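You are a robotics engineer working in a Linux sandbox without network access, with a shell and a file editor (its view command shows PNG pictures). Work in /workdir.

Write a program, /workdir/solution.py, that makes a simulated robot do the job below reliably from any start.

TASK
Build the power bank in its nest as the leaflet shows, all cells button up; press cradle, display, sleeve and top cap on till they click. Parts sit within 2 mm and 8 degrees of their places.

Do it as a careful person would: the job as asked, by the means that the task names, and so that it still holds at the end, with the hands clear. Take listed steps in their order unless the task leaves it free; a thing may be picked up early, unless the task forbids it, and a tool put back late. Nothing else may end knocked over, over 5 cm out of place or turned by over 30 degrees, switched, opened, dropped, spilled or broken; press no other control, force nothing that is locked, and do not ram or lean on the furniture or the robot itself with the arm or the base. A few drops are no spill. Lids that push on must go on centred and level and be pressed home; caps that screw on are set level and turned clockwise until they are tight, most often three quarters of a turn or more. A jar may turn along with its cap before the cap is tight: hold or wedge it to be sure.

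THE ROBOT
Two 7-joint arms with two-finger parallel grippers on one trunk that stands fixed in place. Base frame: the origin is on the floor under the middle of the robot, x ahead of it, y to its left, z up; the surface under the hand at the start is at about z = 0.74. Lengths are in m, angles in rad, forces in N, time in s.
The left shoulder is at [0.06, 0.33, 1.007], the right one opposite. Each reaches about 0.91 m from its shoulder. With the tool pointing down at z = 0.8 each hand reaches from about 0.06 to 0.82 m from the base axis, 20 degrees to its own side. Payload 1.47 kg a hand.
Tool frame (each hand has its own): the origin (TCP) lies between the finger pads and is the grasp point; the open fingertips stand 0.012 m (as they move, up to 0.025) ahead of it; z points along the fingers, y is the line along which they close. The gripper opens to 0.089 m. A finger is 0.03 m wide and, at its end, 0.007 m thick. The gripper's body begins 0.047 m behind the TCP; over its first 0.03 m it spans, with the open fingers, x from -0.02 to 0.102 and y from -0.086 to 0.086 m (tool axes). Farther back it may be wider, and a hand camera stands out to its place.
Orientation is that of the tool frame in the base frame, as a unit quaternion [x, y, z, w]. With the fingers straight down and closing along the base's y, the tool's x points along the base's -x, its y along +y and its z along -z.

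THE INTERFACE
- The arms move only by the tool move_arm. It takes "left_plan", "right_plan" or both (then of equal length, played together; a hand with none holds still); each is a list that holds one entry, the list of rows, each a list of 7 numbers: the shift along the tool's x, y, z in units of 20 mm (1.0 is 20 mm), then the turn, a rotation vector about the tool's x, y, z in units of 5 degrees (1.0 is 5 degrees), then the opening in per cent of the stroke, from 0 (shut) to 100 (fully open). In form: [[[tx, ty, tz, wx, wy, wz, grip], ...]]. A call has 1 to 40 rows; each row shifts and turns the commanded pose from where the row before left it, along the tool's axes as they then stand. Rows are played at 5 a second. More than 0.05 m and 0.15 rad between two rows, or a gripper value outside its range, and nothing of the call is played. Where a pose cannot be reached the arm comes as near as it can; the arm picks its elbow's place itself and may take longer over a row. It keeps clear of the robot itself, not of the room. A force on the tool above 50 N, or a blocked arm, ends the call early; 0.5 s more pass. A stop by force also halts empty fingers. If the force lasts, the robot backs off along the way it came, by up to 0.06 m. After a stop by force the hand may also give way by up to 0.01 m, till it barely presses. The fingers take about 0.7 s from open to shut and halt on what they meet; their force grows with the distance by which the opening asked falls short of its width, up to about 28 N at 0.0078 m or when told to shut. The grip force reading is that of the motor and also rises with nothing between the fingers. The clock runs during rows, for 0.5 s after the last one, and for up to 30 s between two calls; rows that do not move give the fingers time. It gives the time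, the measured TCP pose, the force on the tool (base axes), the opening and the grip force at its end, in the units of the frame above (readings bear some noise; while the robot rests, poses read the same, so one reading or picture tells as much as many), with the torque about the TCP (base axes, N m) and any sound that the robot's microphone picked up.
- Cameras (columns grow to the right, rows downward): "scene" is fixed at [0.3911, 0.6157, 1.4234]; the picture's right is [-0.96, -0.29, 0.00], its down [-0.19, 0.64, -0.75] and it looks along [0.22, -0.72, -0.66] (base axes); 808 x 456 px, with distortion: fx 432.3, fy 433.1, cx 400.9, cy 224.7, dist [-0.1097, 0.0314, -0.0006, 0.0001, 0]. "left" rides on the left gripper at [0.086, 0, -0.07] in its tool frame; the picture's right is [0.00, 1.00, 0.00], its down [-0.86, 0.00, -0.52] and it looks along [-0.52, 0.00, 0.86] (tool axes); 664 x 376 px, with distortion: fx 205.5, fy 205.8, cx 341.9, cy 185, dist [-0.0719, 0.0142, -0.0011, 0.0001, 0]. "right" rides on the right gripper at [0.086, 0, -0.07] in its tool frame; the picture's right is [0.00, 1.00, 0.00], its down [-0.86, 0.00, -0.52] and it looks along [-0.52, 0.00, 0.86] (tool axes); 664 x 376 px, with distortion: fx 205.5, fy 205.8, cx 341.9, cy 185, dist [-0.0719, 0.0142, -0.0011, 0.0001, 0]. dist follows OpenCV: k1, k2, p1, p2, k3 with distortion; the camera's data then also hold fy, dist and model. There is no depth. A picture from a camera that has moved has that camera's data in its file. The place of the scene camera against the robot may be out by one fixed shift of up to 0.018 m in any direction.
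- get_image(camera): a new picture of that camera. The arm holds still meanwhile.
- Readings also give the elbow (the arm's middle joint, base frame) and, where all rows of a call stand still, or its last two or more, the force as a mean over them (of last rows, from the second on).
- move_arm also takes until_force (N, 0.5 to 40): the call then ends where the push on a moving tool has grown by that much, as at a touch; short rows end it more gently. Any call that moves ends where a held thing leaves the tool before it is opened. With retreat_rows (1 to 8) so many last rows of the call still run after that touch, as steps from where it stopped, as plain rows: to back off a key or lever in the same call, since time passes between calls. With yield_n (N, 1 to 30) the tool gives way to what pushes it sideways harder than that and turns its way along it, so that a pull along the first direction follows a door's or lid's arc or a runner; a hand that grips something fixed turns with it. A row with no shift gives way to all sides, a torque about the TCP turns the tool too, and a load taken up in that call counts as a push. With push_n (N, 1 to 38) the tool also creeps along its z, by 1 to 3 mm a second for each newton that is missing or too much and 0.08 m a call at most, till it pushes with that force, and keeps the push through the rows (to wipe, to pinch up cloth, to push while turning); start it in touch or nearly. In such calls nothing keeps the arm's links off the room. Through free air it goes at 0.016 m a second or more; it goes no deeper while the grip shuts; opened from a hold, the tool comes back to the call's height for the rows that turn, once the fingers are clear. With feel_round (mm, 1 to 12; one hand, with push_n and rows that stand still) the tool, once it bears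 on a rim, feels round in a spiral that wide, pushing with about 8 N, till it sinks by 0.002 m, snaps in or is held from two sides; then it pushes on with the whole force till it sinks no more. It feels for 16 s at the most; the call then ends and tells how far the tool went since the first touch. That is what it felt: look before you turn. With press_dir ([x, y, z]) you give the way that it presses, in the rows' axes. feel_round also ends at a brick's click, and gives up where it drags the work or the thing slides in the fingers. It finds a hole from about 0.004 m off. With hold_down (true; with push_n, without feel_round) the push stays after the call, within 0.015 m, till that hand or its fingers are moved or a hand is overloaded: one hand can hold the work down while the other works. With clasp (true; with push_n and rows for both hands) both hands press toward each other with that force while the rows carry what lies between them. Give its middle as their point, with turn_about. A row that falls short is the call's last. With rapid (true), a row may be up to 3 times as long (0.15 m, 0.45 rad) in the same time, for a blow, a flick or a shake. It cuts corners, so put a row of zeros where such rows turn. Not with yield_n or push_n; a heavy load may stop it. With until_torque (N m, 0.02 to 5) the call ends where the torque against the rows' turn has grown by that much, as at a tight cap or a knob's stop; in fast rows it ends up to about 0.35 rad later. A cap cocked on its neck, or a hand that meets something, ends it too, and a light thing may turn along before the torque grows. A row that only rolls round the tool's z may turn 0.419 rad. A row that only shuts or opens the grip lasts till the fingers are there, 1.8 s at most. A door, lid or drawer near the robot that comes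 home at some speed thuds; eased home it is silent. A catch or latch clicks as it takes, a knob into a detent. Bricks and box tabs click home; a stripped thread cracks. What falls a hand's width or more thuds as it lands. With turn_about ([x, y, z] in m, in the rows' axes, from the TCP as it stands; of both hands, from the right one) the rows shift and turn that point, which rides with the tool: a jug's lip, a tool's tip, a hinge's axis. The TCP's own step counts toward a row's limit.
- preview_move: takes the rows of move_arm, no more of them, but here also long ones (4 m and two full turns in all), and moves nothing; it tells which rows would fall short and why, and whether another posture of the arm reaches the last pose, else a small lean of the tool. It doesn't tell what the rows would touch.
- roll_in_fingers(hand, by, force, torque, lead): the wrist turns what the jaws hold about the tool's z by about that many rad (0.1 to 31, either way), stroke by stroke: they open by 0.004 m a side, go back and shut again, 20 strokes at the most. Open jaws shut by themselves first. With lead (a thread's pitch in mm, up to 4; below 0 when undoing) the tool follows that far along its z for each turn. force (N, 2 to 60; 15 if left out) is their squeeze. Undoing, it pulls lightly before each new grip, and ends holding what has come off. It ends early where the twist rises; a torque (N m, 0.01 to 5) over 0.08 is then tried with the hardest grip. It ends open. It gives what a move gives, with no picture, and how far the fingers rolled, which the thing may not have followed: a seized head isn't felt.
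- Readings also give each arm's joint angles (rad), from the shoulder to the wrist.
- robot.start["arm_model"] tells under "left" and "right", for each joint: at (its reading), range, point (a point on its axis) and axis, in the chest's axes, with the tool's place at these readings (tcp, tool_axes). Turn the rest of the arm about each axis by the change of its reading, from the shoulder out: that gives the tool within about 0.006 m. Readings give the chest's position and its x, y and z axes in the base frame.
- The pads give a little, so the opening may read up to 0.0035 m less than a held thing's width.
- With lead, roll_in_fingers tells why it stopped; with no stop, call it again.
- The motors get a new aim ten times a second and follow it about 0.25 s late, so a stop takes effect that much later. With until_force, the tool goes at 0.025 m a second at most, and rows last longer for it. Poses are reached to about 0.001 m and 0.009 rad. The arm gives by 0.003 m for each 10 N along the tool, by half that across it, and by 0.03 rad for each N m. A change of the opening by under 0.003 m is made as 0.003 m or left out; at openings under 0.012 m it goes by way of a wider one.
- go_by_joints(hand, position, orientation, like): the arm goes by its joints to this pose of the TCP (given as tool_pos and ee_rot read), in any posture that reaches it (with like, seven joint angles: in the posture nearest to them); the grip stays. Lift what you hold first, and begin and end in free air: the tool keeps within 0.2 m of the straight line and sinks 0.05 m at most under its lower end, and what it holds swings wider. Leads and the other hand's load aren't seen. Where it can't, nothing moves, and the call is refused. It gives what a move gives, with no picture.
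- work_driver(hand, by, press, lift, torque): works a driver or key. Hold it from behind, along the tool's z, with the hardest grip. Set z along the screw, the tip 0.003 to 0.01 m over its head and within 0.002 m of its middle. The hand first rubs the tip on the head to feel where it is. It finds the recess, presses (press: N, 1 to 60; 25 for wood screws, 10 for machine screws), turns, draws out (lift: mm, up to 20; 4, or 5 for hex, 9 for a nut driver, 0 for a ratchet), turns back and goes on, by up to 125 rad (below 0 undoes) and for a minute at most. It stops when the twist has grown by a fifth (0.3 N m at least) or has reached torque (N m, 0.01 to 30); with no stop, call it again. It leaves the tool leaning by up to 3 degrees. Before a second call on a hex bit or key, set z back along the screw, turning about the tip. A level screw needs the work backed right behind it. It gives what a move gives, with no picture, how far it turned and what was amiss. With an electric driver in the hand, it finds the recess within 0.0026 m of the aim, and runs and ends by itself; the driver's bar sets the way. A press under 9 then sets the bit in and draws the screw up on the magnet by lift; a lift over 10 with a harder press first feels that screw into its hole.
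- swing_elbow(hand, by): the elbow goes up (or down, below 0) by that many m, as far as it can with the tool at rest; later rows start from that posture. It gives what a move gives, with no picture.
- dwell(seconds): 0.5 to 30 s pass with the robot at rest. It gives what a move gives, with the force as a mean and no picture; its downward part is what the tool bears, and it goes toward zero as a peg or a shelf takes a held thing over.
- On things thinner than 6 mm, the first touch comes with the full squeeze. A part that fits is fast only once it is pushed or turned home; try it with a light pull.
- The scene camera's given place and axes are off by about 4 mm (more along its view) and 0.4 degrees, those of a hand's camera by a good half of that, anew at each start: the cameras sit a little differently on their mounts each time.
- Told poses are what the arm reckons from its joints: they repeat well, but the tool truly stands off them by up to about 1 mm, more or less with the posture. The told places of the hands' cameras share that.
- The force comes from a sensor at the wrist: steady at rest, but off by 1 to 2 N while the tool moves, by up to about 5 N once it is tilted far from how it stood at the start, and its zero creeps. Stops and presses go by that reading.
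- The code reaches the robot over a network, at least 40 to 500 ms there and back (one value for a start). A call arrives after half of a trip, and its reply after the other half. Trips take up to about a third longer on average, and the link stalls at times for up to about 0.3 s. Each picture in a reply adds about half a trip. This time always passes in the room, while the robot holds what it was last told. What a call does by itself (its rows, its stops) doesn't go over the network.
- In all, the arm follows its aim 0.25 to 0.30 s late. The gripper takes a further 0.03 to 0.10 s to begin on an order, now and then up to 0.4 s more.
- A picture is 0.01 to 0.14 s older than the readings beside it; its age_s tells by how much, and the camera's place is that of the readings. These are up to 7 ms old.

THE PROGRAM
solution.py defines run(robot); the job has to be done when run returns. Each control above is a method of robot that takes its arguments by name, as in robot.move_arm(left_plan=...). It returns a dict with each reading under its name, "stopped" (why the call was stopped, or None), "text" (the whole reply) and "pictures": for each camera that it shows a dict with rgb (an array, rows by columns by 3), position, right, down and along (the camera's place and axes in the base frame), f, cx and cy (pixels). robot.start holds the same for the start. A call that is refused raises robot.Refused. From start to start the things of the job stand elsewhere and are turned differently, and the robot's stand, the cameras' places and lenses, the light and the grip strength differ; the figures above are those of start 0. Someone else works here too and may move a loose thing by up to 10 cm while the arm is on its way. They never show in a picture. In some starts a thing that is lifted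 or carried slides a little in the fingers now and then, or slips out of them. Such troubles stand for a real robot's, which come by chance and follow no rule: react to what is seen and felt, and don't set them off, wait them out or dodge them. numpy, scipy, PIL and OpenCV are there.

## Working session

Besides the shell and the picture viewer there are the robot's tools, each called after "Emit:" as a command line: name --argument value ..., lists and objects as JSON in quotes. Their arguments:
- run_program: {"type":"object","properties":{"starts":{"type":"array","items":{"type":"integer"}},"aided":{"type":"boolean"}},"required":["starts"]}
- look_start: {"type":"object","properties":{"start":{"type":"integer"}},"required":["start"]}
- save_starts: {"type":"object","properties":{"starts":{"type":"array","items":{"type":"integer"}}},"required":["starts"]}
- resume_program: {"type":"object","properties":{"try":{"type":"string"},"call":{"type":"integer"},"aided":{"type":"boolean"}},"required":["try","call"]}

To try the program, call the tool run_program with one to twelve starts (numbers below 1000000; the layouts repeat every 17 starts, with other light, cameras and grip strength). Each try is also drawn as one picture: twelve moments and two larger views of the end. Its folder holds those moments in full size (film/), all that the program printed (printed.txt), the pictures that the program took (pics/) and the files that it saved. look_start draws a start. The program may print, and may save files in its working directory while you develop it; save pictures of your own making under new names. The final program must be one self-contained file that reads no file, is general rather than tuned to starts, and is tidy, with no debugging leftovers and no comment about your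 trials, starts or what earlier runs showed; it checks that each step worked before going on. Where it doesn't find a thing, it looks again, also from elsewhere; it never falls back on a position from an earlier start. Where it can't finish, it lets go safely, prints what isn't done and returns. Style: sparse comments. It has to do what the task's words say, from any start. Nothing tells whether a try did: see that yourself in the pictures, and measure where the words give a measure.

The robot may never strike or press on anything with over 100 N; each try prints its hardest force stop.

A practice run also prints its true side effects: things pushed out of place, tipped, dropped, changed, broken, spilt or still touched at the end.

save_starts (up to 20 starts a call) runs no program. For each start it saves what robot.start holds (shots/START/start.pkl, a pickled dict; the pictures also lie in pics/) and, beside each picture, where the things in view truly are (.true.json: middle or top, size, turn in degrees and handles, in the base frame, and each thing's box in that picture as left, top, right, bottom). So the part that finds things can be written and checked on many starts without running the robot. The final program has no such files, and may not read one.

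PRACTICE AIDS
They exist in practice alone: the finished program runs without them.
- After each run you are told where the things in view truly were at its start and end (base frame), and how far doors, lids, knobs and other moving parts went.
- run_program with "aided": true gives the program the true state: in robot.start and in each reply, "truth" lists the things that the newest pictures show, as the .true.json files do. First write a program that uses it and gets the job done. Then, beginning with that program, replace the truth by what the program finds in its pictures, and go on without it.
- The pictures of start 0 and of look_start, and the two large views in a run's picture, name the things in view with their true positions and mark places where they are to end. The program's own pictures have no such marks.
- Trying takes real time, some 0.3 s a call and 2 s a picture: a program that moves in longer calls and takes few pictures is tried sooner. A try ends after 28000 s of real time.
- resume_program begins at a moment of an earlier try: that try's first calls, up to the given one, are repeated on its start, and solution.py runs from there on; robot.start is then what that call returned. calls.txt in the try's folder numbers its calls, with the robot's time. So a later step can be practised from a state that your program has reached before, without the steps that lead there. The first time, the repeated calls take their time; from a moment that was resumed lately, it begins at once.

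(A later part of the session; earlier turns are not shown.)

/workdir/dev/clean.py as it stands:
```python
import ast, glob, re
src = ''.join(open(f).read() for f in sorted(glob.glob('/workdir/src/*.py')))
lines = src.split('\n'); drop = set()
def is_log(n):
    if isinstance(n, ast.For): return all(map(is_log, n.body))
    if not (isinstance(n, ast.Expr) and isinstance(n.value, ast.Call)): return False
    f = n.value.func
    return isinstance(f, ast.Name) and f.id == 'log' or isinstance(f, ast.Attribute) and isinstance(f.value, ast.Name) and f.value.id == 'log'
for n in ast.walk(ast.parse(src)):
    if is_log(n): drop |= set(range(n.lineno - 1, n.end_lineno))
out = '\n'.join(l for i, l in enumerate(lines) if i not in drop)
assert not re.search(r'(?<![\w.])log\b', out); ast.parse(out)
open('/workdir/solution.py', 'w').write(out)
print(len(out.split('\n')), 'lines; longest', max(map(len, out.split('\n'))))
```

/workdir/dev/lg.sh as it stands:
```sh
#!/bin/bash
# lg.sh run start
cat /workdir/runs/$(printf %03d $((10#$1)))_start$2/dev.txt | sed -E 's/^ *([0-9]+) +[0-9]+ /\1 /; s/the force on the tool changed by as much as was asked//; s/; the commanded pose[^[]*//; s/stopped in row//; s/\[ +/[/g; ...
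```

```bash
cd /workdir; for s in 145 146 148; do echo "=== $s"; W=140 dev/lg.sh 59 $s | grep -n -i -B9 -A8 "trouble" | head -75; done
```

```text
=== 145
182-344 last look 0.68 [-0.26 0.34 -0. -0. -0.03 -0.]
183-346 gripped 9.1 [0.36 -0.13 -0.25] [-0.3 0.3 0.8]
184-351 in hand button [0.42 0.4 0.41 0.38 -0.18 -1.17 -0.83 -0.86] [-0.08 -0.01 -0. 0.02 0.01 -0.]
185-351 track charging board 0.4 [0.9 -0.22 0.04 0.15] [0.74 0.93 -0.24]
186-353 in hand button [0.4 0.37 0.38 0.36 -0.88 -0.9 -0.72 -0.75] [-0.07 -0.01 -0. 0.02 -0. -0.]
187-354 lower [1.18 0.4 -0.29] [-0.3 0. 0.8]
188-358 track charging board 0.38 [-0.17 0.17 -0.01 0.16] [0.57 1.11 -0.07]
189-358 toppled 0.72 0.5 70
190-358 inspect button 0.72 [0.68 0.16 -1.81 -0.17 -0.34 -0.] 0.64
191:358 TROUBLE the button is not home
192-384 == STEP 15 button cpu 80
193-389 track charging board 0.4 [-0.4 0.51 0.11 0.21] [0.18 1.61 0.13]
194-389 toppled 0.62 0.46 65
195-389 inspect button 0.62 [0.7 -0.3 3.25 0.07 -0.05 0.] 0.54
196-389 grasp right direct 2.4 [8. 0. 28.31] 0 9
197-397 sight button 0.7 [-0.64 -0.18 -3.63 -0.15 -0.27 -0.] [571.05 -64.5 838.1] 0.3 2
198-399 last look 0.69 [-0.19 -0.15 0. 0.01 -0.01 0.]
199-399 BOTH 0.71 [0.22 -0.04 -0.24 0.09 -1.17 0.]
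=== 146
103-223 in hand cell [0.7 0.67 0.67 0.65 0.65 0.62 0.29 0.34] [-0.02 0.05 0.02 -0.38 -0.19 -0.]
104-224 lower [-0.05 0.11 14.44] [-0.4 -0.5 -1.5]
105-227 track base 0.82 [0.29 -0.26 -0.07 0.01] [0.68 -0.57 -0.03]
106-227 inspect cell 0.71 [-0.03 -0.2 0.07 0.33 -0.44 0.] 0.64
107-227 == STEP 8 cell cpu 69
108-227 grasp right direct 0.6 [-0. -0. 77.2] 0 18
109-232 sight cell 0.7 [0.92 0.44 -0.39 -0.12 0.24 0.] [729.87 -280.18 778.65] 0.3 2
110-234 last look 0.53 [0.31 0.46 0.01 -0.07 0.12 0.]
111-239 gripped 18.0 [0.17 0.03 -0.34] [-0.6 -0.4 -0.6]
112:241 TROUBLE the cell slipped out of the fingers
113-275 HUNT cell True 0.74 [727.91 -280.41 779.12] 0 [727.83 -280.06 779.04] 0.0
114-275 == STEP 8 cell cpu 78
115-275 grasp right direct 0.7 [-0. -0. 77.2] 0 18
116-280 sight cell 0.72 [-0.07 0.02 -0.32 -0.08 -0.19 -0.] [727.75 -280.22 778.72] 0.2 2
117-282 last look 0.63 [-0.12 -0.09 0. -0.03 -0.11 -0.]
118-284 gripped 18.0 [-0.35 -0.1 -0.07] [-0.1 0.2 -0.5]
119-289 in hand cell [0.7 0.67 0.67 0.65 0.64 0.62 0.3 0.27] [-0.07 0.04 -0. -0.41 0.13 -0.]
120-289 track base 0.75 [0.01 0.28 -0.05 -0.07] [0.68 -0.3 -0.1]
=== 148
40-102 in hand cell [0.62 0.6 0.6 0.59 0.57 0.56 0.2 0.25] [-0.02 -0. 0.02 -0.22 -0.25 -0.]
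41-103 lower [-0.46 -0.61 2.08] [-0.3 0.2 -0.3]
42-106 track base 0.7 [0.13 0.27 -0.02 0.06] [-0.32 0.57 0.15]
43-106 inspect cell 0.62 [0.08 -0.74 0.03 0.8 -0.18 0.] 0.67
44-106 == STEP 3 cell cpu 33
45-106 grasp right direct 0.9 [-0. -0. 77.2] 0 18
46-111 sight cell 0.81 [-0.36 -0.23 -0.02 -0. 0. 0.] [555.85 -82.55 778.7] 0.0 1
47-113 last look 0.5 [-0.27 -0.33 0.01 -0.12 0.04 0.]
48-115 gripped 18.4 [-0.06 0.43 -0.03] [0.1 0. 0.3]
49:117 TROUBLE the cell slipped out of the fingers
50-151 HUNT cell True 0.61 [592.7 -111.31 755.14] 90 [592.54 -111.42 755.15] 90.0
51-151 == STEP 3 cell cpu 45
52-151 grasp left direct 0.6 [0. -0. 77.2] 0 18
53-156 sight cell 0.79 [0.35 0.57 -0.02 -0. -0. 0.] [687.69 74.77 778.7] 0.0 1
54-158 last look 0.51 [-0.08 -0.17 -0.01 0.05 -0.05 0.]
55-160 gripped 18.0 [0.36 -0.11 -0.33] [-0.2 0.5 1.6]
56-165 in hand cell [0.6 0.58 0.58 0.56 0.55 0.53 0.23 0.22] [0.36 -0.05 0.03 0.12 -0.02 0.]
57-165 track base 0.74 [0.19 -0.12 -0.03 0.16] [-0.13 0.45 0.31]
--
164-375 track spacer 0.54 [0.06 -0.16 -0.01 -0.08] [-0.41 0.17 0.69]
165-375 inspect contact bar 0.61 [0.04 -0.27 0.74 -0.22 0.37 -0.5] 0.46
166-375 == STEP 12 contact bar cpu 69
167-375 grasp left direct 1.6 [-0. 0. 28.64] 0 2
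168-378 sight contact bar 0.84 [0.57 -0.5 0.02 0. -0. 0.12] [484.69 270.49 757.9] 0.0 1
169-380 last look 0.72 [0.5 -0.72 0.03 -0.02 -0.06 0.11]
170-385 gripped 2.0 [0.09 0.43 -0.69] [0.1 -0.4 0.6]
171-390 in hand contact bar [0.6 0.57 0.56 0.54 0.53 0.52 -0.57 -0.58] [0.55 -0.12 0.01 0.26 -0.06 -0.08]
172-390 track spacer 0.56 [-0.07 -0.22 -0.11 -0.03] [-0.48 -0.05 0.67]
173:391 TROUBLE the contact bar slipped out of the fingers
174-425 HUNT contact bar True 0.62 [566.02 43.74 818.17] 143 [561.93 42.43 829.05] 3.4
175-425 == STEP 12 contact bar cpu 87
176-425 grasp left STAGE 18.1 [0. 8. 14.03] 3 78
177-430 sight contact bar 0.7 [-0.1 -0.15 0.29 -2.4 -0.06 -0.08] [561.93 42.54 829.33] 1.0 2
178-432 last look 0.69 [-0.47 0.64 0.02 -0.04 0.01 -0.24]
179-435 gripped 70.4 [1.01 2.09 -3.84] [0.3 -1.6 5.7]
180:436 TROUBLE the contact bar was missed
181-471 HUNT contact bar True 0.66 [568.98 47.89 813.25] 146 [563.35 45.88 828.75] 2.2
182-471 == STEP 12 contact bar cpu 134
183-471 grasp left direct 7.3 [12. 0. 28.84] 2 2
184-476 sight contact bar 0.72 [0.04 0.03 0.54 -1.14 -0.27 -0.09] [563.44 45.85 829.29] 1.1 2
185-478 last look 0.66 [0.54 0.43 0. 0. -0.09 0.12]
186-480 gripped 2.0 [-0.07 -0.1 -0.07] [-0.1 0. 0.7]
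187-483 in hand contact bar [0.67 0.65 0.65 0.63 0.62 0.61 0.59 0.6] [0.51 -0.26 0.02 0.58 -0.05 -0.13]
188-483 track spacer 0.58 [0.21 -0.18 -0.1 0.19] [-0.26 -0.23 0.86]
```

```bash
cd /workdir; sed -n 270,420p src/h_build.py
```

```text
        thing.T, pads = tool @ arm.held, tool @ shift(z=tip_ahead(arm.opening) - 4 * MM) @ plumb
        matches = []
        for sink, swing in itertools.product((0, 0.5, 4.5, 9), (0.6, 8)):
            start = pads @ shift(z=sink * MM) @ inv(pads) @ thing.T
            match = self.observe(thing, [picture], (0.5, 0.25, 5 if sink else 0.15, 1, swing, 0.3), [start], pads)
            risen = (inv(pads) @ match.T @ inv(tool @ arm.taken) @ pads)[2, 3] < -0.5 * MM
            out = apply(inv(tool) @ match.T, thing.kind.shape.corners)[:, 2].min() > tip_ahead(arm.opening) - MM
            match.score -= 0.025 * (swing > 1) + (1 if risen or out else 0.022 + 0.007 * sink) * (sink > 0)
            matches.append(match)
        log('in hand', thing.kind.name, np.array([m.score for m in matches]), (['', 'SWUNG'] + 3 * ['SLID', 'SLIDSWUNG'])[matches.index(best_of(matches))], offsets(inv(pads) @ best_of(matches).T @ inv(thing.T) @ pads))
        thing.T = best_of(matches).T
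        arm.held = inv(tool) @ thing.T

    def track(self, step, pictures):
        """Corrects where the step's support stands, with all that is on it."""
        upper = self.stack[[thing.kind for thing in self.stack].index(step.support):]
        T = upper[0].T
        others = [thing for thing in self.bench.things if thing not in upper and norm(thing.middle - T[:3, 3]) < 0.25]
        match = fit(merged(upper, T), T, pictures, (2, 2, 0.2, 0, 0, 1), cover=quads_of(others), rounds=6)
        log('track', step.support.name, round(float(match.score), 2), offsets(inv(T) @ match.T)[[0, 1, 2, 5]], offsets(inv(self.nest.T) @ match.T)[[0, 1, 5]])
        if match.score < 0.15 or norm((match.T - self.nest.T)[:2, 3]) > 4 * MM:
            raise Trouble(f'the {step.support.name} is not to be seen in the nest')
        correction = shift(*match.T[:2, 3], T[2, 3]) @ spin('z', yaw_of(match.T)) @ inv(T)
        for thing in upper:
            thing.T = correction @ thing.T

    def inspect(self, arm, step, thing):
        """Looks at a part that was let go, if need be from above too; tells whether it is in its place. The button
        always gets both looks, since from one side it may seem to stand when it has toppled."""
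        kind = thing.kind
        pictures, top, left = [arm.look()] * (kind is BUTTON), shift(z=kind.size[2]), thing.T
        for heights in ((0,), (0, 4, 10, 16, 22))[len(pictures):]:
            thing.T = self.seat(step)
            if pictures:
                self.hover(arm, arm.aim, thing.top, 0.1 if kind.small else 0.13)
            pictures.append(arm.look())
            if kind is not CAP:
                self.track(step, pictures)
            seat = self.seat(step)
            starts = [raised(seat, h * MM) for h in heights] + [left] * (len(pictures) > 1)
            match = self.observe(thing, pictures, (1, 1, 1.5, 3, 3, 3), starts)
            if kind is BUTTON:
                starts = [kind.turned(seat, spin('z', yaw) @ spin('y', 70)) for yaw in range(0, 360, 45)]
                toppled = self.observe(thing, pictures, (1.5, 1.5, 2, 15, 15, 20), starts)
                log('toppled', round(float(match.score), 2), round(float(toppled.score), 2), round(tilt_of(toppled.T)))
                match = toppled if toppled.score > match.score and 30 < tilt_of(toppled.T) < 150 else match
            thing.T, error = match.T, offsets(inv(seat @ top) @ match.T @ top)
            thing.score = self.bench.novelty(thing, pictures) * (not match.reversed)
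            log('inspect', kind.name, round(float(match.score), 2), error, round(thing.score, 2))
            low = -1.8 < error[2] < (2.3 if kind is BOARD else min(step.seated, 1.8))
            if low and max(norm(error[:2]), norm(error[3:]) / 3) < 1.8 and thing.score > kind.good / 4:
                return True
        self.check_ends(thing, match)
        if thing.score < kind.good / 4:
            raise Trouble(f'the {kind.name} is not to be seen in its place')
        return False

    # ---- handling

    def grip(self, thing, grasp):
        """Shuts the jaws if they have got round the thing; tells whether they hold it."""
        arm, tool = grasp.arm, thing.T @ grasp.hold
        if norm(offsets(inv(tool) @ arm.T)[[0, 2]]) > 2:
            log('NOT REACHED', offsets(inv(tool) @ arm.T)[:3], arm.force)
            return False
        arm.move(jaws=grasp.width - 0.009)
        log('gripped', round(arm.opening / MM, 1), offsets(inv(tool) @ arm.T)[:3], arm.force)
        if abs(arm.opening - grasp.width) > 1.3 * MM + 0.01 * grasp.width:
            return False
        miss = offsets(inv(tool) @ arm.T) * (1, 0, 1, 0, 1, 0)
        arm.take(thing, inv(grasp.hold @ twist(miss * UNITS)))
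        return True

    def pick(self, thing, grasp, pictures):
        """Takes hold of a thing and lifts it a little; tells whether it came free."""
        arm, kind = grasp.arm, thing.kind
        away = backed_off(thing.T @ grasp.hold, grasp.opening, kind, thing.T)
        above = self.clear_of_all(arm, away)
        arm.go(above, above, away)
        last = arm.look()
        match = self.observe(thing, [last], (2, 2, 0.2, 0.5, 0.5, 3))
        log('last look', round(float(match.score), 2), offsets(inv(thing.T) @ match.T))
        unsure = match.reversed or kind.small and not self.bench.lies_flat(kind, thing.T)
        if unsure or norm(apply(match.T, kind.shape.middle) - thing.middle) > 1.2 * MM:
            both = self.recognise(thing, [*pictures, last], flat=False)
            log('BOTH', round(float(both.score), 2), offsets(inv(thing.T) @ both.T))
            again = self.observe(thing, [last], (0.5,) * 6, [both.T])
            log('AGAIN', round(float(again.score), 2), offsets(inv(both.T) @ again.T))
            enough = 0.4 * (thing.score + max(match.score, 0.7 * thing.score))
            if both.score > enough and again.score > 0.45 * thing.score and not again.faint:
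                before, thing.T, match = thing.T, levelled(both.T), both
                if not still_suits(grasp, before, thing.T):
                    return False
                arm.go(away := backed_off(thing.T @ grasp.hold, grasp.opening, kind, thing.T))
        shifted = norm(apply(match.T, kind.shape.middle) - thing.middle) > 3 * MM
        if shifted or match.faint or match.score < 0.45 * thing.score:
            raise Trouble(f'the {kind.name} has moved')
        tool = thing.T @ grasp.hold
        if arm.move(tool, stride=0.004, until_force=5):
            arm.trim(tool[2, 3])
        if not self.grip(thing, grasp):
            self.bench.failed.append(tool)
            arm.go(away, jaws=grasp.opening)
            raise Trouble(f'the {kind.name} was missed')
        if arm.force[2] > 2.5 or arm.move(raised(arm.aim, 0.008), stride=0.004, until_force=5):
            return True
        if thing.stuck and arm.ease_out():
            return True
        log('STUCK', arm.force)
        thing.stuck += 1
        arm.move(tool)
        self.release(arm, grasp.opening - grasp.width)
        return False

    def release(self, arm, gap):
        thing, arm.load = arm.load, None
        thing.T = arm.T @ arm.held
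        away = backed_off(arm.aim, arm.opening + gap, thing.kind, thing.T)
        arm.go(away, self.clear_of_all(arm, away), jaws=arm.opening + gap, stride=0.02)

    def set_down(self, arm, goal):
        thing = arm.load
        self.travel(arm, goal @ inv(arm.held))
        self.check_load(arm, arm.look())
        tool = goal @ inv(arm.held)
        spare = gripper_corners(tool, arm.opening)[:, 2].min() - self.bench.table - MAT - 0.5 * MM
        low = raised(tool, -(min(spare, 0.004) if thing.kind.small else 0.004))
        arm.go(self.clear_of_all(arm, tool), raised(low, 0.019))
        arm.move(low, stride=1.2 * MM, until_force=2)
        log('set down', offsets(inv(tool) @ arm.T)[:3], arm.force)
        self.release(arm, 0.011)
        thing.T = goal

    def hand_over(self, first, second):
        """Passes a thing from one hand to the other."""
        giver, taker, thing = first.arm, second.arm, first.arm.load
        self.travel(giver, first.goal @ inv(giver.held))
        self.check_load(giver, giver.look())
        self.parked.discard(taker)
        self.fly(taker, thing.T @ second.hold @ STANDOFF, second.opening)
        pictures, pads = [], giver.T @ shift(z=tip_ahead(giver.opening) - 4 * MM)
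        for back in (0.05, 0):
            pictures.append(taker.look())
            pictures[-1].hand = np.concatenate([pictures[-1].hand, hand_quads(giver.T, giver.opening)])
            match = self.observe(thing, pictures, (2, 1.5, 2, 1.5, 4, 1.5), pivot=pads)
            log('offered', round(float(match.score), 2), offsets(inv(thing.T @ second.hold) @ match.T @ second.hold), taker.force)
            if match.score > 0.5 * thing.kind.good:
                thing.T = match.T
            tool = thing.T @ second.hold
            if back:
                self.check_ends(thing, match)
```

```bash
cd /workdir; python3 dev/clean.py; cp solution.py dev/clean_v14.py; python3 dev/flake.py solution.py; grep -n -i -E "log\b|debug|trial|truth|pickle|open\(|imwrite|start [0-9]|earlier|TODO" solution.py; echo ---; grep -n "#" solution.py | cut -c1-170; echo; sed -n 1,30p solution.py
```

```text
2281 lines; longest 120
unused []
unused methods []
unused attrs set()
823:    glow, grey = np.log(total), ramp(np.maximum(np.maximum(r, g), b), 0.48, 0.41)
930:        for view, earlier in itertools.product(views, bench.first_pictures):
931:            step = inv(earlier.frame) @ view.picture.frame
934:                then, tone = earlier.sample(apply(step, RAYS), balanced(earlier))[0], tones(now)
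935:                ratio = np.log((now.clip(0) + 0.03) / (then.clip(0) + 0.03))
939:                unknown = grow(view.draw(gone) > 0, 3) | (earlier is view.picture)
---
27:# ---------------------------------------------------------------- geometry
104:# ---------------------------------------------------------------- shapes
105:# A face is (four corners in mm, anticlockwise from outside, name of its shade).
189:# ---------------------------------------------------------------- the parts, in mm
354:# ---------------------------------------------------------------- matching shapes to pictures
357:FINE = 3  # rendered samples along a pixel's side
358:VIVID = (2 * np.eye(3) - 1 / 3).astype(np.float32)  # hue counts twice as much as brightness
554:        # Only a cell's button end is grey, and only the top of the display has digits, of the plate brass pads and
555:        # of the board a blue coat.
561:        # The button is red all over, and nothing else is.
613:# ---------------------------------------------------------------- one arm
616:GIVE = 0.5 * MM  # for each newton
808:# ---------------------------------------------------------------- finding things
1290:# ---------------------------------------------------------------- choosing grasps
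1297:# Where the jaws may close along y (mm): frame, half length, lowest and highest z, width, depth of a good bite, cost.
1298:# The fingertips must reach past the edges of thin parts, hence the lowest z under these.
1619:# ---------------------------------------------------------------- the job
1621:# In mm: the place in the frame of the support, the heights above it at which the part meets a rim, the height under
1622:# which it is surely in, and the height from which it may be let slide home.
1635:# Places (x, y to the hand's own side) and pitches from which each hand looks over the table, in two rounds.
1656:    # ---- moving about
1711:    # ---- looking
1850:        if kind.small and not flat and 0.15 < norm(turn) < 0.3:  # so small a thing's lean is not seen well
1935:    # ---- handling
2169:    # ---- the steps

"""Builds the power bank in its nest: plate, cradle, cells, spacer, bars, board, display, button, sleeve, cap."""
import collections
import contextlib
import functools
import itertools
import re

import cv2
import numpy as np
from numpy.linalg import inv
from scipy import fft
from scipy.optimize import least_squares
from scipy.spatial import cKDTree
from scipy.spatial.transform import Rotation

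MM = 1e-3
UP = np.array([0.0, 0.0, 1.0])
UNITS = np.repeat([MM, np.pi / 180], 3)
STROKE = 0.0888
MAT, STAND = 0.006, 0.008


class Trouble(Exception):
    """A step did not work out."""


# ---------------------------------------------------------------- geometry

def unit(v):
    return np.asarray(v, float) / np.linalg.norm(v)
```

Emit:
run_program --starts '[154,155,156,157,158,159,160,161,162,163,164,165]'

```text
start 154: the program ran to its end; ended at 984 s after 537 calls; force stops 0; side effects: none; picture: runs/060_start154/film.png
truly, at the start (base frame, m): contact plate middle [0.495, 0.145, 0.755], turned -90.0 degrees; lithium cell middle [0.621, -0.125, 0.778], turned 166.0 degrees; lithium cell middle [0.732, 0.035, 0.778], turned -177.0 degrees; lithium cell middle [0.568, -0.186, 0.778], turned -28.0 degrees; lithium cell middle [0.73, -0.246, 0.778], turned 179.0 degrees; lithium cell middle [0.729, -0.12, 0.778], turned 6.0 degrees; lithium cell middle [0.621, -0.05, 0.778], turned 30.0 degrees; lithium cell middle [0.61, -0.183, 0.778], turned 137.0 degrees; lithium cell middle [0.685, -0.253, 0.778], turned 20.0 degrees; cell spacer middle [0.671, 0.054, 0.756], turned -60.0 degrees; contact bar middle [0.485, 0.27, 0.758], turned -90.0 degrees; contact bar middle [0.53, 0.27, 0.758], turned -90.0 degrees; charging board middle [0.6, 0.27, 0.76], turned -90.0 degrees; cell cradle middle [0.65, 0.159, 0.76], turned 111.0 degrees; charge display middle [0.652, 0.362, 0.749], turned -114.0 degrees; metal sleeve middle [0.505, -0.218, 0.769], turned -68.0 degrees
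truly, at the end (base frame, m): metal sleeve middle [0.57, 0.015, 0.797], turned 90.0 degrees; top cap middle [0.57, 0.015, 0.841], turned -90.0 degrees; power bank base middle [0.57, 0.015, 0.755], turned -90.0 degrees
the spacer has moved; looking again
the power bank is built

start 155: the program ran to its end; ended at 834 s after 492 calls; force stops 0; side effects: none; picture: runs/060_start155/film.png
truly, at the start (base frame, m): contact plate middle [0.495, 0.145, 0.755], turned -90.0 degrees; lithium cell middle [0.692, -0.018, 0.778], turned 59.0 degrees; lithium cell middle [0.638, -0.025, 0.778], turned -165.0 degrees; lithium cell middle [0.739, 0.033, 0.778], turned 79.0 degrees; lithium cell middle [0.655, -0.304, 0.778], turned 73.0 degrees; lithium cell middle [0.652, 0.022, 0.778], turned -6.0 degrees; lithium cell middle [0.578, -0.098, 0.778], turned -131.0 degrees; lithium cell middle [0.564, -0.142, 0.778], turned -80.0 degrees; lithium cell middle [0.698, -0.239, 0.778], turned -132.0 degrees; cell spacer middle [0.682, 0.112, 0.756], turned -171.0 degrees; contact bar middle [0.485, 0.27, 0.758], turned -90.0 degrees; contact bar middle [0.53, 0.27, 0.758], turned -90.0 degrees; charging board middle [0.6, 0.27, 0.76], turned -90.0 degrees; power button cap middle [0.7, 0.188, 0.751], turned -147.0 degrees; cell cradle middle [0.57, 0.145, 0.76], turned -90.0 degrees; charge display middle [0.555, 0.347, 0.751], turned -56.0 degrees
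truly, at the end (base frame, m): charging board middle [0.571, 0.015, 0.837], turned -90.0 degrees; power button cap middle [0.571, -0.014, 0.838], turned -153.0 degrees; charge display middle [0.571, 0.009, 0.838], turned -90.0 degrees; metal sleeve middle [0.571, 0.015, 0.797], turned 90.0 degrees; top cap middle [0.571, 0.015, 0.841], turned -90.0 degrees; power bank base middle [0.571, 0.015, 0.755], turned -90.0 degrees
the power bank is built

start 156: the program ran to its end; ended at 840 s after 512 calls; force stops 0; side effects: none; picture: runs/060_start156/film.png
truly, at the start (base frame, m): contact plate middle [0.495, 0.095, 0.755], turned -90.0 degrees; lithium cell middle [0.571, 0.04, 0.778], turned -30.0 degrees; lithium cell middle [0.548, 0.088, 0.778], turned -88.0 degrees; lithium cell middle [0.699, 0.077, 0.778], turned -116.0 degrees; lithium cell middle [0.622, -0.334, 0.778], turned 42.0 degrees; lithium cell middle [0.69, 0.004, 0.778], turned 117.0 degrees; lithium cell middle [0.564, -0.166, 0.778], turned 149.0 degrees; lithium cell middle [0.614, -0.187, 0.778], turned 80.0 degrees; lithium cell middle [0.581, -0.42, 0.749], turned 177.0 degrees; cell spacer middle [0.65, 0.095, 0.756], turned -90.0 degrees; contact bar middle [0.485, 0.22, 0.758], turned -90.0 degrees; contact bar middle [0.53, 0.22, 0.758], turned -90.0 degrees; charging board middle [0.6, 0.22, 0.76], turned -90.0 degrees; cell cradle middle [0.68, -0.083, 0.76], turned 179.0 degrees; charge display middle [0.718, 0.318, 0.745], turned 83.0 degrees; metal sleeve middle [0.45, -0.187, 0.769], turned -139.0 degrees
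truly, at the end (base frame, m): charging board middle [0.57, -0.035, 0.837], turned -90.0 degrees; charge display middle [0.57, -0.041, 0.838], turned 90.0 degrees; metal sleeve middle [0.57, -0.035, 0.797], turned 90.0 degrees; top cap middle [0.57, -0.035, 0.841], turned -90.0 degrees; power bank base middle [0.57, -0.035, 0.755], turned -90.0 degrees
the power bank is built

start 157: the program ran to its end; ended at 1061 s after 572 calls; force stops 0; side effects: none; picture: runs/060_start157/film.png
truly, at the start (base frame, m): contact plate middle [0.545, 0.045, 0.755], turned -90.0 degrees; lithium cell middle [0.775, -0.095, 0.778], turned 146.0 degrees; lithium cell middle [0.761, -0.001, 0.778], turned -5.0 degrees; lithium cell middle [0.786, -0.193, 0.778], turned -55.0 degrees; lithium cell middle [0.692, -0.359, 0.778], turned 8.0 degrees; lithium cell middle [0.753, -0.134, 0.778], turned 126.0 degrees; lithium cell middle [0.623, -0.222, 0.778], turned 160.0 degrees; lithium cell middle [0.718, -0.127, 0.778], turned 13.0 degrees; lithium cell middle [0.606, -0.321, 0.778], turned -102.0 degrees; cell spacer middle [0.747, 0.129, 0.756], turned -40.0 degrees; contact bar middle [0.535, 0.17, 0.758], turned -90.0 degrees; contact bar middle [0.58, 0.17, 0.758], turned -90.0 degrees; charging board middle [0.65, 0.17, 0.76], turned -90.0 degrees; power button cap middle [0.688, -0.081, 0.751], turned 153.0 degrees; cell cradle middle [0.642, 0.059, 0.76], turned 158.0 degrees; charge display middle [0.646, 0.236, 0.751], turned 112.0 degrees
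truly, at the end (base frame, m): lithium cell middle [0.63, -0.116, 0.791], turned -44.0 degrees; lithium cell middle [0.61, -0.116, 0.791], turned -134.0 degrees; cell spacer middle [0.62, -0.085, 0.825], turned -90.0 degrees; charging board middle [0.62, -0.085, 0.837], turned -90.0 degrees; cell cradle middle [0.62, -0.085, 0.77], turned 90.0 degrees; charge display middle [0.62, -0.091, 0.838], turned 90.0 degrees; metal sleeve middle [0.62, -0.085, 0.797], turned 90.0 degrees; top cap middle [0.62, -0.085, 0.841], turned -90.0 degrees
the contact bar slipped out of the fingers; looking again
the contact bar was missed; looking again
the power bank is built

start 158: the program ran to its end; ended at 1321 s after 669 calls; force stops 0; side effects: none; picture: runs/060_start158/film.png
truly, at the start (base frame, m): contact plate middle [0.495, 0.145, 0.755], turned -90.0 degrees; lithium cell middle [0.629, 0.067, 0.778], turned -111.0 degrees; lithium cell middle [0.655, 0.01, 0.778], turned 27.0 degrees; lithium cell middle [0.578, -0.192, 0.778], turned 16.0 degrees; lithium cell middle [0.595, -0.284, 0.778], turned 51.0 degrees; lithium cell middle [0.621, -0.038, 0.778], turned -157.0 degrees; lithium cell middle [0.721, 0.029, 0.778], turned 168.0 degrees; lithium cell middle [0.734, -0.133, 0.778], turned -132.0 degrees; lithium cell middle [0.701, -0.251, 0.778], turned -141.0 degrees; cell spacer middle [0.654, 0.119, 0.756], turned -8.0 degrees; contact bar middle [0.485, 0.27, 0.758], turned -90.0 degrees; contact bar middle [0.53, 0.27, 0.758], turned -90.0 degrees; charging board middle [0.6, 0.27, 0.76], turned -90.0 degrees; power button cap middle [0.7, 0.206, 0.751], turned 96.0 degrees; cell cradle middle [0.57, 0.145, 0.76],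 turned -90.0 degrees; charge display middle [0.724, 0.284, 0.751], turned 171.0 degrees
truly, at the end (base frame, m): charging board middle [0.569, 0.015, 0.837], turned -91.0 degrees; power button cap middle [0.569, -0.014, 0.838], turned 74.0 degrees; charge display middle [0.569, 0.009, 0.838], turned 89.0 degrees; metal sleeve middle [0.57, 0.015, 0.797], turned 90.0 degrees; top cap middle [0.57, 0.015, 0.841], turned -90.0 degrees; power bank base middle [0.57, 0.015, 0.755], turned -90.0 degrees
the spacer has moved; looking again
the top cap is not home; looking again
the power bank is built

start 159: the program ran to its end; ended at 737 s after 442 calls; force stops 0; side effects: none; picture: runs/060_start159/film.png
truly, at the start (base frame, m): contact plate middle [0.495, 0.195, 0.755], turned -90.0 degrees; lithium cell middle [0.698, 0.216, 0.778], turned -67.0 degrees; lithium cell middle [0.715, 0.063, 0.778], turned -131.0 degrees; lithium cell middle [0.59, -0.033, 0.778], turned 87.0 degrees; lithium cell middle [0.614, -0.232, 0.778], turned -30.0 degrees; lithium cell middle [0.677, 0.022, 0.778], turned 168.0 degrees; lithium cell middle [0.723, -0.009, 0.778], turned -115.0 degrees; lithium cell middle [0.578, -0.08, 0.778], turned 116.0 degrees; lithium cell middle [0.658, -0.255, 0.778], turned 108.0 degrees; cell spacer middle [0.651, 0.136, 0.756], turned 93.0 degrees; contact bar middle [0.485, 0.32, 0.758], turned -90.0 degrees; contact bar middle [0.53, 0.32, 0.758], turned -90.0 degrees; charging board middle [0.6, 0.32, 0.76], turned -90.0 degrees; power button cap middle [0.695, 0.126, 0.751], turned -64.0 degrees; cell cradle middle [0.57, 0.195, 0.76], turned -90.0 degrees; charge display middle [0.651, 0.319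, 0.751], turned -166.0 degrees
truly, at the end (base frame, m): lithium cell middle [0.56, 0.034, 0.791], turned 68.0 degrees; lithium cell middle [0.581, 0.034, 0.791], turned 158.0 degrees; cell spacer middle [0.57, 0.065, 0.825], turned 90.0 degrees; charging board middle [0.57, 0.064, 0.837], turned -90.0 degrees; cell cradle middle [0.57, 0.065, 0.77], turned -90.0 degrees; charge display middle [0.57, 0.058, 0.838], turned 90.0 degrees; metal sleeve middle [0.57, 0.065, 0.797], turned 90.0 degrees; top cap middle [0.57, 0.065, 0.841], turned -90.0 degrees; power bank base middle [0.57, 0.065, 0.755], turned -90.0 degrees; green work board middle [0.59, 0.065, 0.752], turned -90.0 degrees
the power bank is built

start 160: the program ran to its end; ended at 1382 s after 743 calls; force stops 0; side effects: none; picture: runs/060_start160/film.png
truly, at the start (base frame, m): contact plate middle [0.495, 0.195, 0.755], turned -90.0 degrees; lithium cell middle [0.682, 0.147, 0.778], turned -170.0 degrees; lithium cell middle [0.608, -0.038, 0.778], turned 54.0 degrees; lithium cell middle [0.589, -0.134, 0.778], turned 159.0 degrees; lithium cell middle [0.584, -0.18, 0.778], turned 116.0 degrees; lithium cell middle [0.7, 0.183, 0.778], turned 116.0 degrees; lithium cell middle [0.737, -0.041, 0.778], turned -132.0 degrees; lithium cell middle [0.619, -0.009, 0.778], turned 18.0 degrees; lithium cell middle [0.719, -0.256, 0.778], turned 4.0 degrees; cell spacer middle [0.613, 0.215, 0.756], turned -32.0 degrees; contact bar middle [0.485, 0.32, 0.758], turned -90.0 degrees; contact bar middle [0.53, 0.32, 0.758], turned -90.0 degrees; charging board middle [0.6, 0.32, 0.76], turned -90.0 degrees; power button cap middle [0.617, 0.107, 0.751], turned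 -55.0 degrees; cell cradle middle [0.696, 0.073, 0.76], turned 7.0 degrees; charge display middle [0.641, 0.4, 0.751], turned -166.0 degrees
truly, at the end (base frame, m): charging board middle [0.57, 0.065, 0.837], turned -89.0 degrees; power button cap middle [0.571, 0.036, 0.839], turned -143.0 degrees; charge display middle [0.57, 0.059, 0.838], turned 91.0 degrees; metal sleeve middle [0.57, 0.065, 0.797], turned 91.0 degrees; top cap middle [0.57, 0.065, 0.841], turned -89.0 degrees; power bank base middle [0.57, 0.065, 0.755], turned -90.0 degrees; green work board middle [0.59, 0.065, 0.752], turned -90.0 degrees
the cell slipped out of the fingers; looking again
the spacer has moved; looking again
the contact bar slipped out of the fingers; looking again
the top cap does not go in; looking again
the top cap slipped out of the fingers; looking again
the power bank is built

start 161: the program ran to its end; ended at 894 s after 456 calls; force stops 0; side effects: none; picture: runs/060_start161/film.png
truly, at the start (base frame, m): contact plate middle [0.545, 0.095, 0.755], turned -90.0 degrees; lithium cell middle [0.786, -0.137, 0.778], turned 116.0 degrees; lithium cell middle [0.789, -0.183, 0.778], turned -142.0 degrees; lithium cell middle [0.644, -0.201, 0.778], turned -144.0 degrees; lithium cell middle [0.7, -0.261, 0.778], turned -90.0 degrees; lithium cell middle [0.632, -0.158, 0.778], turned 171.0 degrees; lithium cell middle [0.709, -0.096, 0.778], turned 75.0 degrees; lithium cell middle [0.775, -0.038, 0.778], turned -56.0 degrees; lithium cell middle [0.663, -0.362, 0.778], turned 7.0 degrees; cell spacer middle [0.738, 0.039, 0.756], turned 45.0 degrees; contact bar middle [0.535, 0.22, 0.758], turned -90.0 degrees; contact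 bar middle [0.58, 0.22, 0.758], turned -90.0 degrees; charging board middle [0.65, 0.22, 0.76], turned -90.0 degrees; cell cradle middle [0.644, 0.074, 0.76], turned 70.0 degrees; charge display middle [0.759, 0.29, 0.751], turned 44.0 degrees; metal sleeve middle [0.505, -0.145, 0.769], turned 57.0 degrees
truly, at the end (base frame, m): cell cradle middle [0.62, -0.035, 0.77], turned 90.0 degrees; metal sleeve middle [0.62, -0.035, 0.797], turned 91.0 degrees; top cap middle [0.62, -0.035, 0.841], turned -89.0 degrees
the power bank is built

start 162: the program ran to its end; ended at 1061 s after 629 calls; force stops 0; side effects: none; picture: runs/060_start162/film.png
truly, at the start (base frame, m): contact plate middle [0.495, 0.095, 0.755], turned -90.0 degrees; lithium cell middle [0.602, -0.176, 0.778], turned 123.0 degrees; lithium cell middle [0.566, -0.253, 0.778], turned -76.0 degrees; lithium cell middle [0.654, -0.034, 0.778], turned 113.0 degrees; lithium cell middle [0.596, -0.291, 0.778], turned 165.0 degrees; lithium cell middle [0.717, 0.073, 0.778], turned 141.0 degrees; lithium cell middle [0.626, -0.246, 0.778], turned -157.0 degrees; lithium cell middle [0.7, -0.027, 0.778], turned -41.0 degrees; lithium cell middle [0.706, -0.338, 0.778], turned -69.0 degrees; cell spacer middle [0.654, 0.077, 0.756], turned 101.0 degrees; contact bar middle [0.485, 0.22, 0.758], turned -90.0 degrees; contact bar middle [0.53, 0.22, 0.758], turned -90.0 degrees; charging board middle [0.6, 0.22, 0.76], turned -90.0 degrees; cell cradle middle [0.549, 0.117, 0.76], turned -90.0 degrees; charge display middle [0.565, 0.31, 0.749], turned -136.0 degrees; metal sleeve middle [0.508, -0.149, 0.769], turned 2.0 degrees
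truly, at the end (base frame, m): cell spacer middle [0.57, -0.035, 0.825], turned 90.0 degrees; charging board middle [0.57, -0.035, 0.837], turned -90.0 degrees; charge display middle [0.57, -0.041, 0.838], turned 90.0 degrees; metal sleeve middle [0.57, -0.035, 0.797], turned 90.0 degrees; top cap middle [0.574, -0.035, 0.841], turned -90.0 degrees; power bank base middle [0.57, -0.035, 0.755], turned -90.0 degrees
the cradle slipped out of the fingers; looking again
the contact bar slipped out of the fingers; looking again
the sleeve has moved; looking again
the top cap is not home; looking again
the power bank is built

start 163: the program ran to its end; ended at 1090 s after 509 calls; force stops 0; side effects: none; picture: runs/060_start163/film.png
truly, at the start (base frame, m): contact plate middle [0.495, 0.145, 0.755], turned -90.0 degrees; lithium cell middle [0.673, -0.21, 0.781], turned 20.0 degrees; lithium cell middle [0.605, -0.117, 0.778], turned 24.0 degrees; lithium cell middle [0.731, -0.098, 0.778], turned 130.0 degrees; lithium cell middle [0.731, -0.28, 0.778], turned -61.0 degrees; lithium cell middle [0.643, 0.057, 0.778], turned -56.0 degrees; lithium cell middle [0.573, -0.195, 0.778], turned 29.0 degrees; lithium cell middle [0.732, -0.183, 0.778], turned -69.0 degrees; lithium cell middle [0.559, -0.28, 0.778], turned 131.0 degrees; cell spacer middle [0.703, 0.177, 0.756], turned 147.0 degrees; contact bar middle [0.485, 0.27, 0.758], turned -90.0 degrees; contact bar middle [0.53, 0.27, 0.758], turned -90.0 degrees; charging board middle [0.6, 0.27, 0.76], turned -90.0 degrees; power button cap middle [0.642, -0.019, 0.751], turned -10.0 degrees; cell cradle middle [0.572, 0.166, 0.76], turned 47.0 degrees; charge display middle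 [0.597, 0.354, 0.751], turned -142.0 degrees
truly, at the end (base frame, m): charging board middle [0.569, 0.014, 0.837], turned -90.0 degrees; power button cap middle [0.569, -0.015, 0.838], turned -73.0 degrees; charge display middle [0.569, 0.008, 0.838], turned 90.0 degrees; metal sleeve middle [0.569, 0.015, 0.797], turned 90.0 degrees; top cap middle [0.569, 0.015, 0.841], turned -90.0 degrees; power bank base middle [0.569, 0.015, 0.755], turned -90.0 degrees
the power bank is built

start 164: the program ran to its end; ended at 966 s after 610 calls; force stops 0; side effects: none; picture: runs/060_start164/film.png
truly, at the start (base frame, m): contact plate middle [0.495, 0.095, 0.755], turned -90.0 degrees; lithium cell middle [0.698, -0.074, 0.778], turned -65.0 degrees; lithium cell middle [0.67, -0.027, 0.778], turned 118.0 degrees; lithium cell middle [0.564, -0.251, 0.778], turned -117.0 degrees; lithium cell middle [0.642, -0.335, 0.778], turned 79.0 degrees; lithium cell middle [0.692, 0.016, 0.778], turned 20.0 degrees; lithium cell middle [0.643, -0.07, 0.778], turned -130.0 degrees; lithium cell middle [0.717, -0.03, 0.778], turned -160.0 degrees; lithium cell middle [0.606, -0.32, 0.778], turned -101.0 degrees; cell spacer middle [0.69, 0.087, 0.756], turned 170.0 degrees; contact bar middle [0.485, 0.22, 0.758], turned -90.0 degrees; contact bar middle [0.53, 0.22, 0.758], turned -90.0 degrees; charging board middle [0.6, 0.22, 0.76], turned -90.0 degrees; power button cap middle [0.617, -0.009, 0.751], turned -63.0 degrees; cell cradle middle [0.589, 0.123, 0.76], turned 108.0 degrees; charge display middle [0.704, 0.222, 0.751], turned 148.0 degrees
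truly, at the end (base frame, m): lithium cell middle [0.58, -0.066, 0.791], turned 135.0 degrees; lithium cell middle [0.56, -0.066, 0.791], turned -67.0 degrees; cell spacer middle [0.57, -0.035, 0.825], turned 90.0 degrees; charging board middle [0.57, -0.035, 0.837], turned -90.0 degrees; cell cradle middle [0.57, -0.035, 0.77], turned 90.0 degrees; charge display middle [0.57, -0.041, 0.838], turned 90.0 degrees; metal sleeve middle [0.57, -0.035, 0.797], turned 90.0 degrees; top cap middle [0.57, -0.035, 0.841], turned -90.0 degrees; power bank base middle [0.57, -0.035, 0.755], turned -90.0 degrees
the contact bar slipped out of the fingers; looking again
the sleeve slipped out of the fingers; looking again
the power bank is built

start 165: the program ran to its end; ended at 1150 s after 571 calls; force stops 0; side effects: none; picture: runs/060_start165/film.png
truly, at the start (base frame, m): contact plate middle [0.495, 0.145, 0.755], turned -90.0 degrees; lithium cell middle [0.556, -0.083, 0.778], turned -123.0 degrees; lithium cell middle [0.762, -0.024, 0.77], turned -13.0 degrees; lithium cell middle [0.574, -0.139, 0.778], turned 155.0 degrees; lithium cell middle [0.687, -0.26, 0.778], turned 178.0 degrees; lithium cell middle [0.688, 0.074, 0.778], turned -128.0 degrees; lithium cell middle [0.638, -0.04, 0.778], turned 47.0 degrees; lithium cell middle [0.738, 0.045, 0.778], turned -179.0 degrees; lithium cell middle [0.598, -0.268, 0.778], turned -55.0 degrees; cell spacer middle [0.701, 0.184, 0.756], turned -36.0 degrees; contact bar middle [0.485, 0.27, 0.758], turned -90.0 degrees; contact bar middle [0.53, 0.27, 0.758], turned -90.0 degrees; charging board middle [0.6, 0.27, 0.76], turned -90.0 degrees; cell cradle middle [0.57, 0.145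, 0.76], turned -90.0 degrees; charge display middle [0.655, 0.281, 0.751], turned -173.0 degrees; metal sleeve middle [0.37, -0.023, 0.763], turned 7.0 degrees
truly, at the end (base frame, m): contact plate middle [0.57, 0.015, 0.757], turned -90.0 degrees; lithium cell middle [0.56, 0.025, 0.791], turned -179.0 degrees; lithium cell middle [0.56, 0.046, 0.791], turned 69.0 degrees; lithium cell middle [0.56, 0.005, 0.791], turned -112.0 degrees; cell spacer middle [0.57, 0.015, 0.825], turned -90.0 degrees; charging board middle [0.57, 0.015, 0.837], turned -90.0 degrees; power button cap middle [0.57, -0.014, 0.838], turned 67.0 degrees; cell cradle middle [0.57, 0.015, 0.77], turned -90.0 degrees; charge display middle [0.57, 0.009, 0.838], turned -90.0 degrees; metal sleeve middle [0.57, 0.015, 0.797], turned 90.0 degrees; top cap middle [0.57, 0.015, 0.841], turned -90.0 degrees; power bank base middle [0.57, 0.015, 0.755], turned -90.0 degrees
the cell slipped out of the fingers; looking again
the display slipped out of the fingers; looking again
the power bank is built
```

```bash
cd /workdir; ls runs/060_start162 runs/060_start162/film; tail -45 runs/060_start162/calls.txt | cut -c1-260; ls runs/060_start162/pics | tail -40
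```

```text
runs/060_start162:
calls.txt
film
film.png
pics
printed.txt
solution.py

runs/060_start162/film:
00_0s.png
01_35s.png
02_83s.png
03_142s.png
04_176s.png
05_260s.png
06_327s.png
07_458s.png
08_572s.png
09_811s.png
10_956s.png
11_1061s.png
585 1006.4 s move_arm
586 1007.2 s move_arm
587 1008.0 s move_arm
588 1008.8 s move_arm
589 1009.6 s move_arm
590 1010.5 s move_arm
591 1011.3 s move_arm
592 1012.1 s move_arm
593 1012.9 s move_arm
594 1014.1 s move_arm
595 1015.1 s move_arm
596 1017.2 s go_by_joints
597 1019.2 s move_arm
598 1019.3 s get_image
599 1021.2 s go_by_joints
600 1022.0 s move_arm
601 1022.1 s get_image
602 1023.5 s go_by_joints
603 1024.3 s move_arm
604 1024.4 s get_image
605 1026.3 s go_by_joints
606 1027.1 s move_arm
607 1027.2 s get_image
608 1030.8 s go_by_joints
609 1031.6 s move_arm
610 1034.6 s go_by_joints
611 1036.0 s move_arm
612 1036.1 s get_image
613 1037.9 s go_by_joints
614 1038.7 s move_arm
615 1038.8 s get_image
616 1040.1 s go_by_joints
617 1040.9 s move_arm
618 1041.0 s get_image
619 1042.9 s go_by_joints
620 1043.7 s move_arm
621 1043.8 s get_image
622 1048.6 s go_by_joints
623 1049.4 s move_arm
624 1051.7 s go_by_joints
625 1052.5 s move_arm
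626 1055.9 s go_by_joints
627 1056.7 s move_arm
628 1060.0 s go_by_joints
629 1060.8 s move_arm
574_left.json
574_left.png
576_left.json
576_left.png
584_left.json
584_left.png
586_left.json
586_left.png
600_right.json
600_right.png
602_right.json
602_right.png
604_right.json
604_right.png
615_right.json
615_right.png
623_right.json
623_right.png
628_right.json
628_right.png
629_right.json
629_right.png
632_right.json
632_right.png
648_right.json
648_right.png
651_right.json
651_right.png
654_right.json
654_right.png
657_right.json
657_right.png
662_left.json
662_left.png
665_left.json
665_left.png
668_left.json
668_left.png
671_left.json
671_left.png
```

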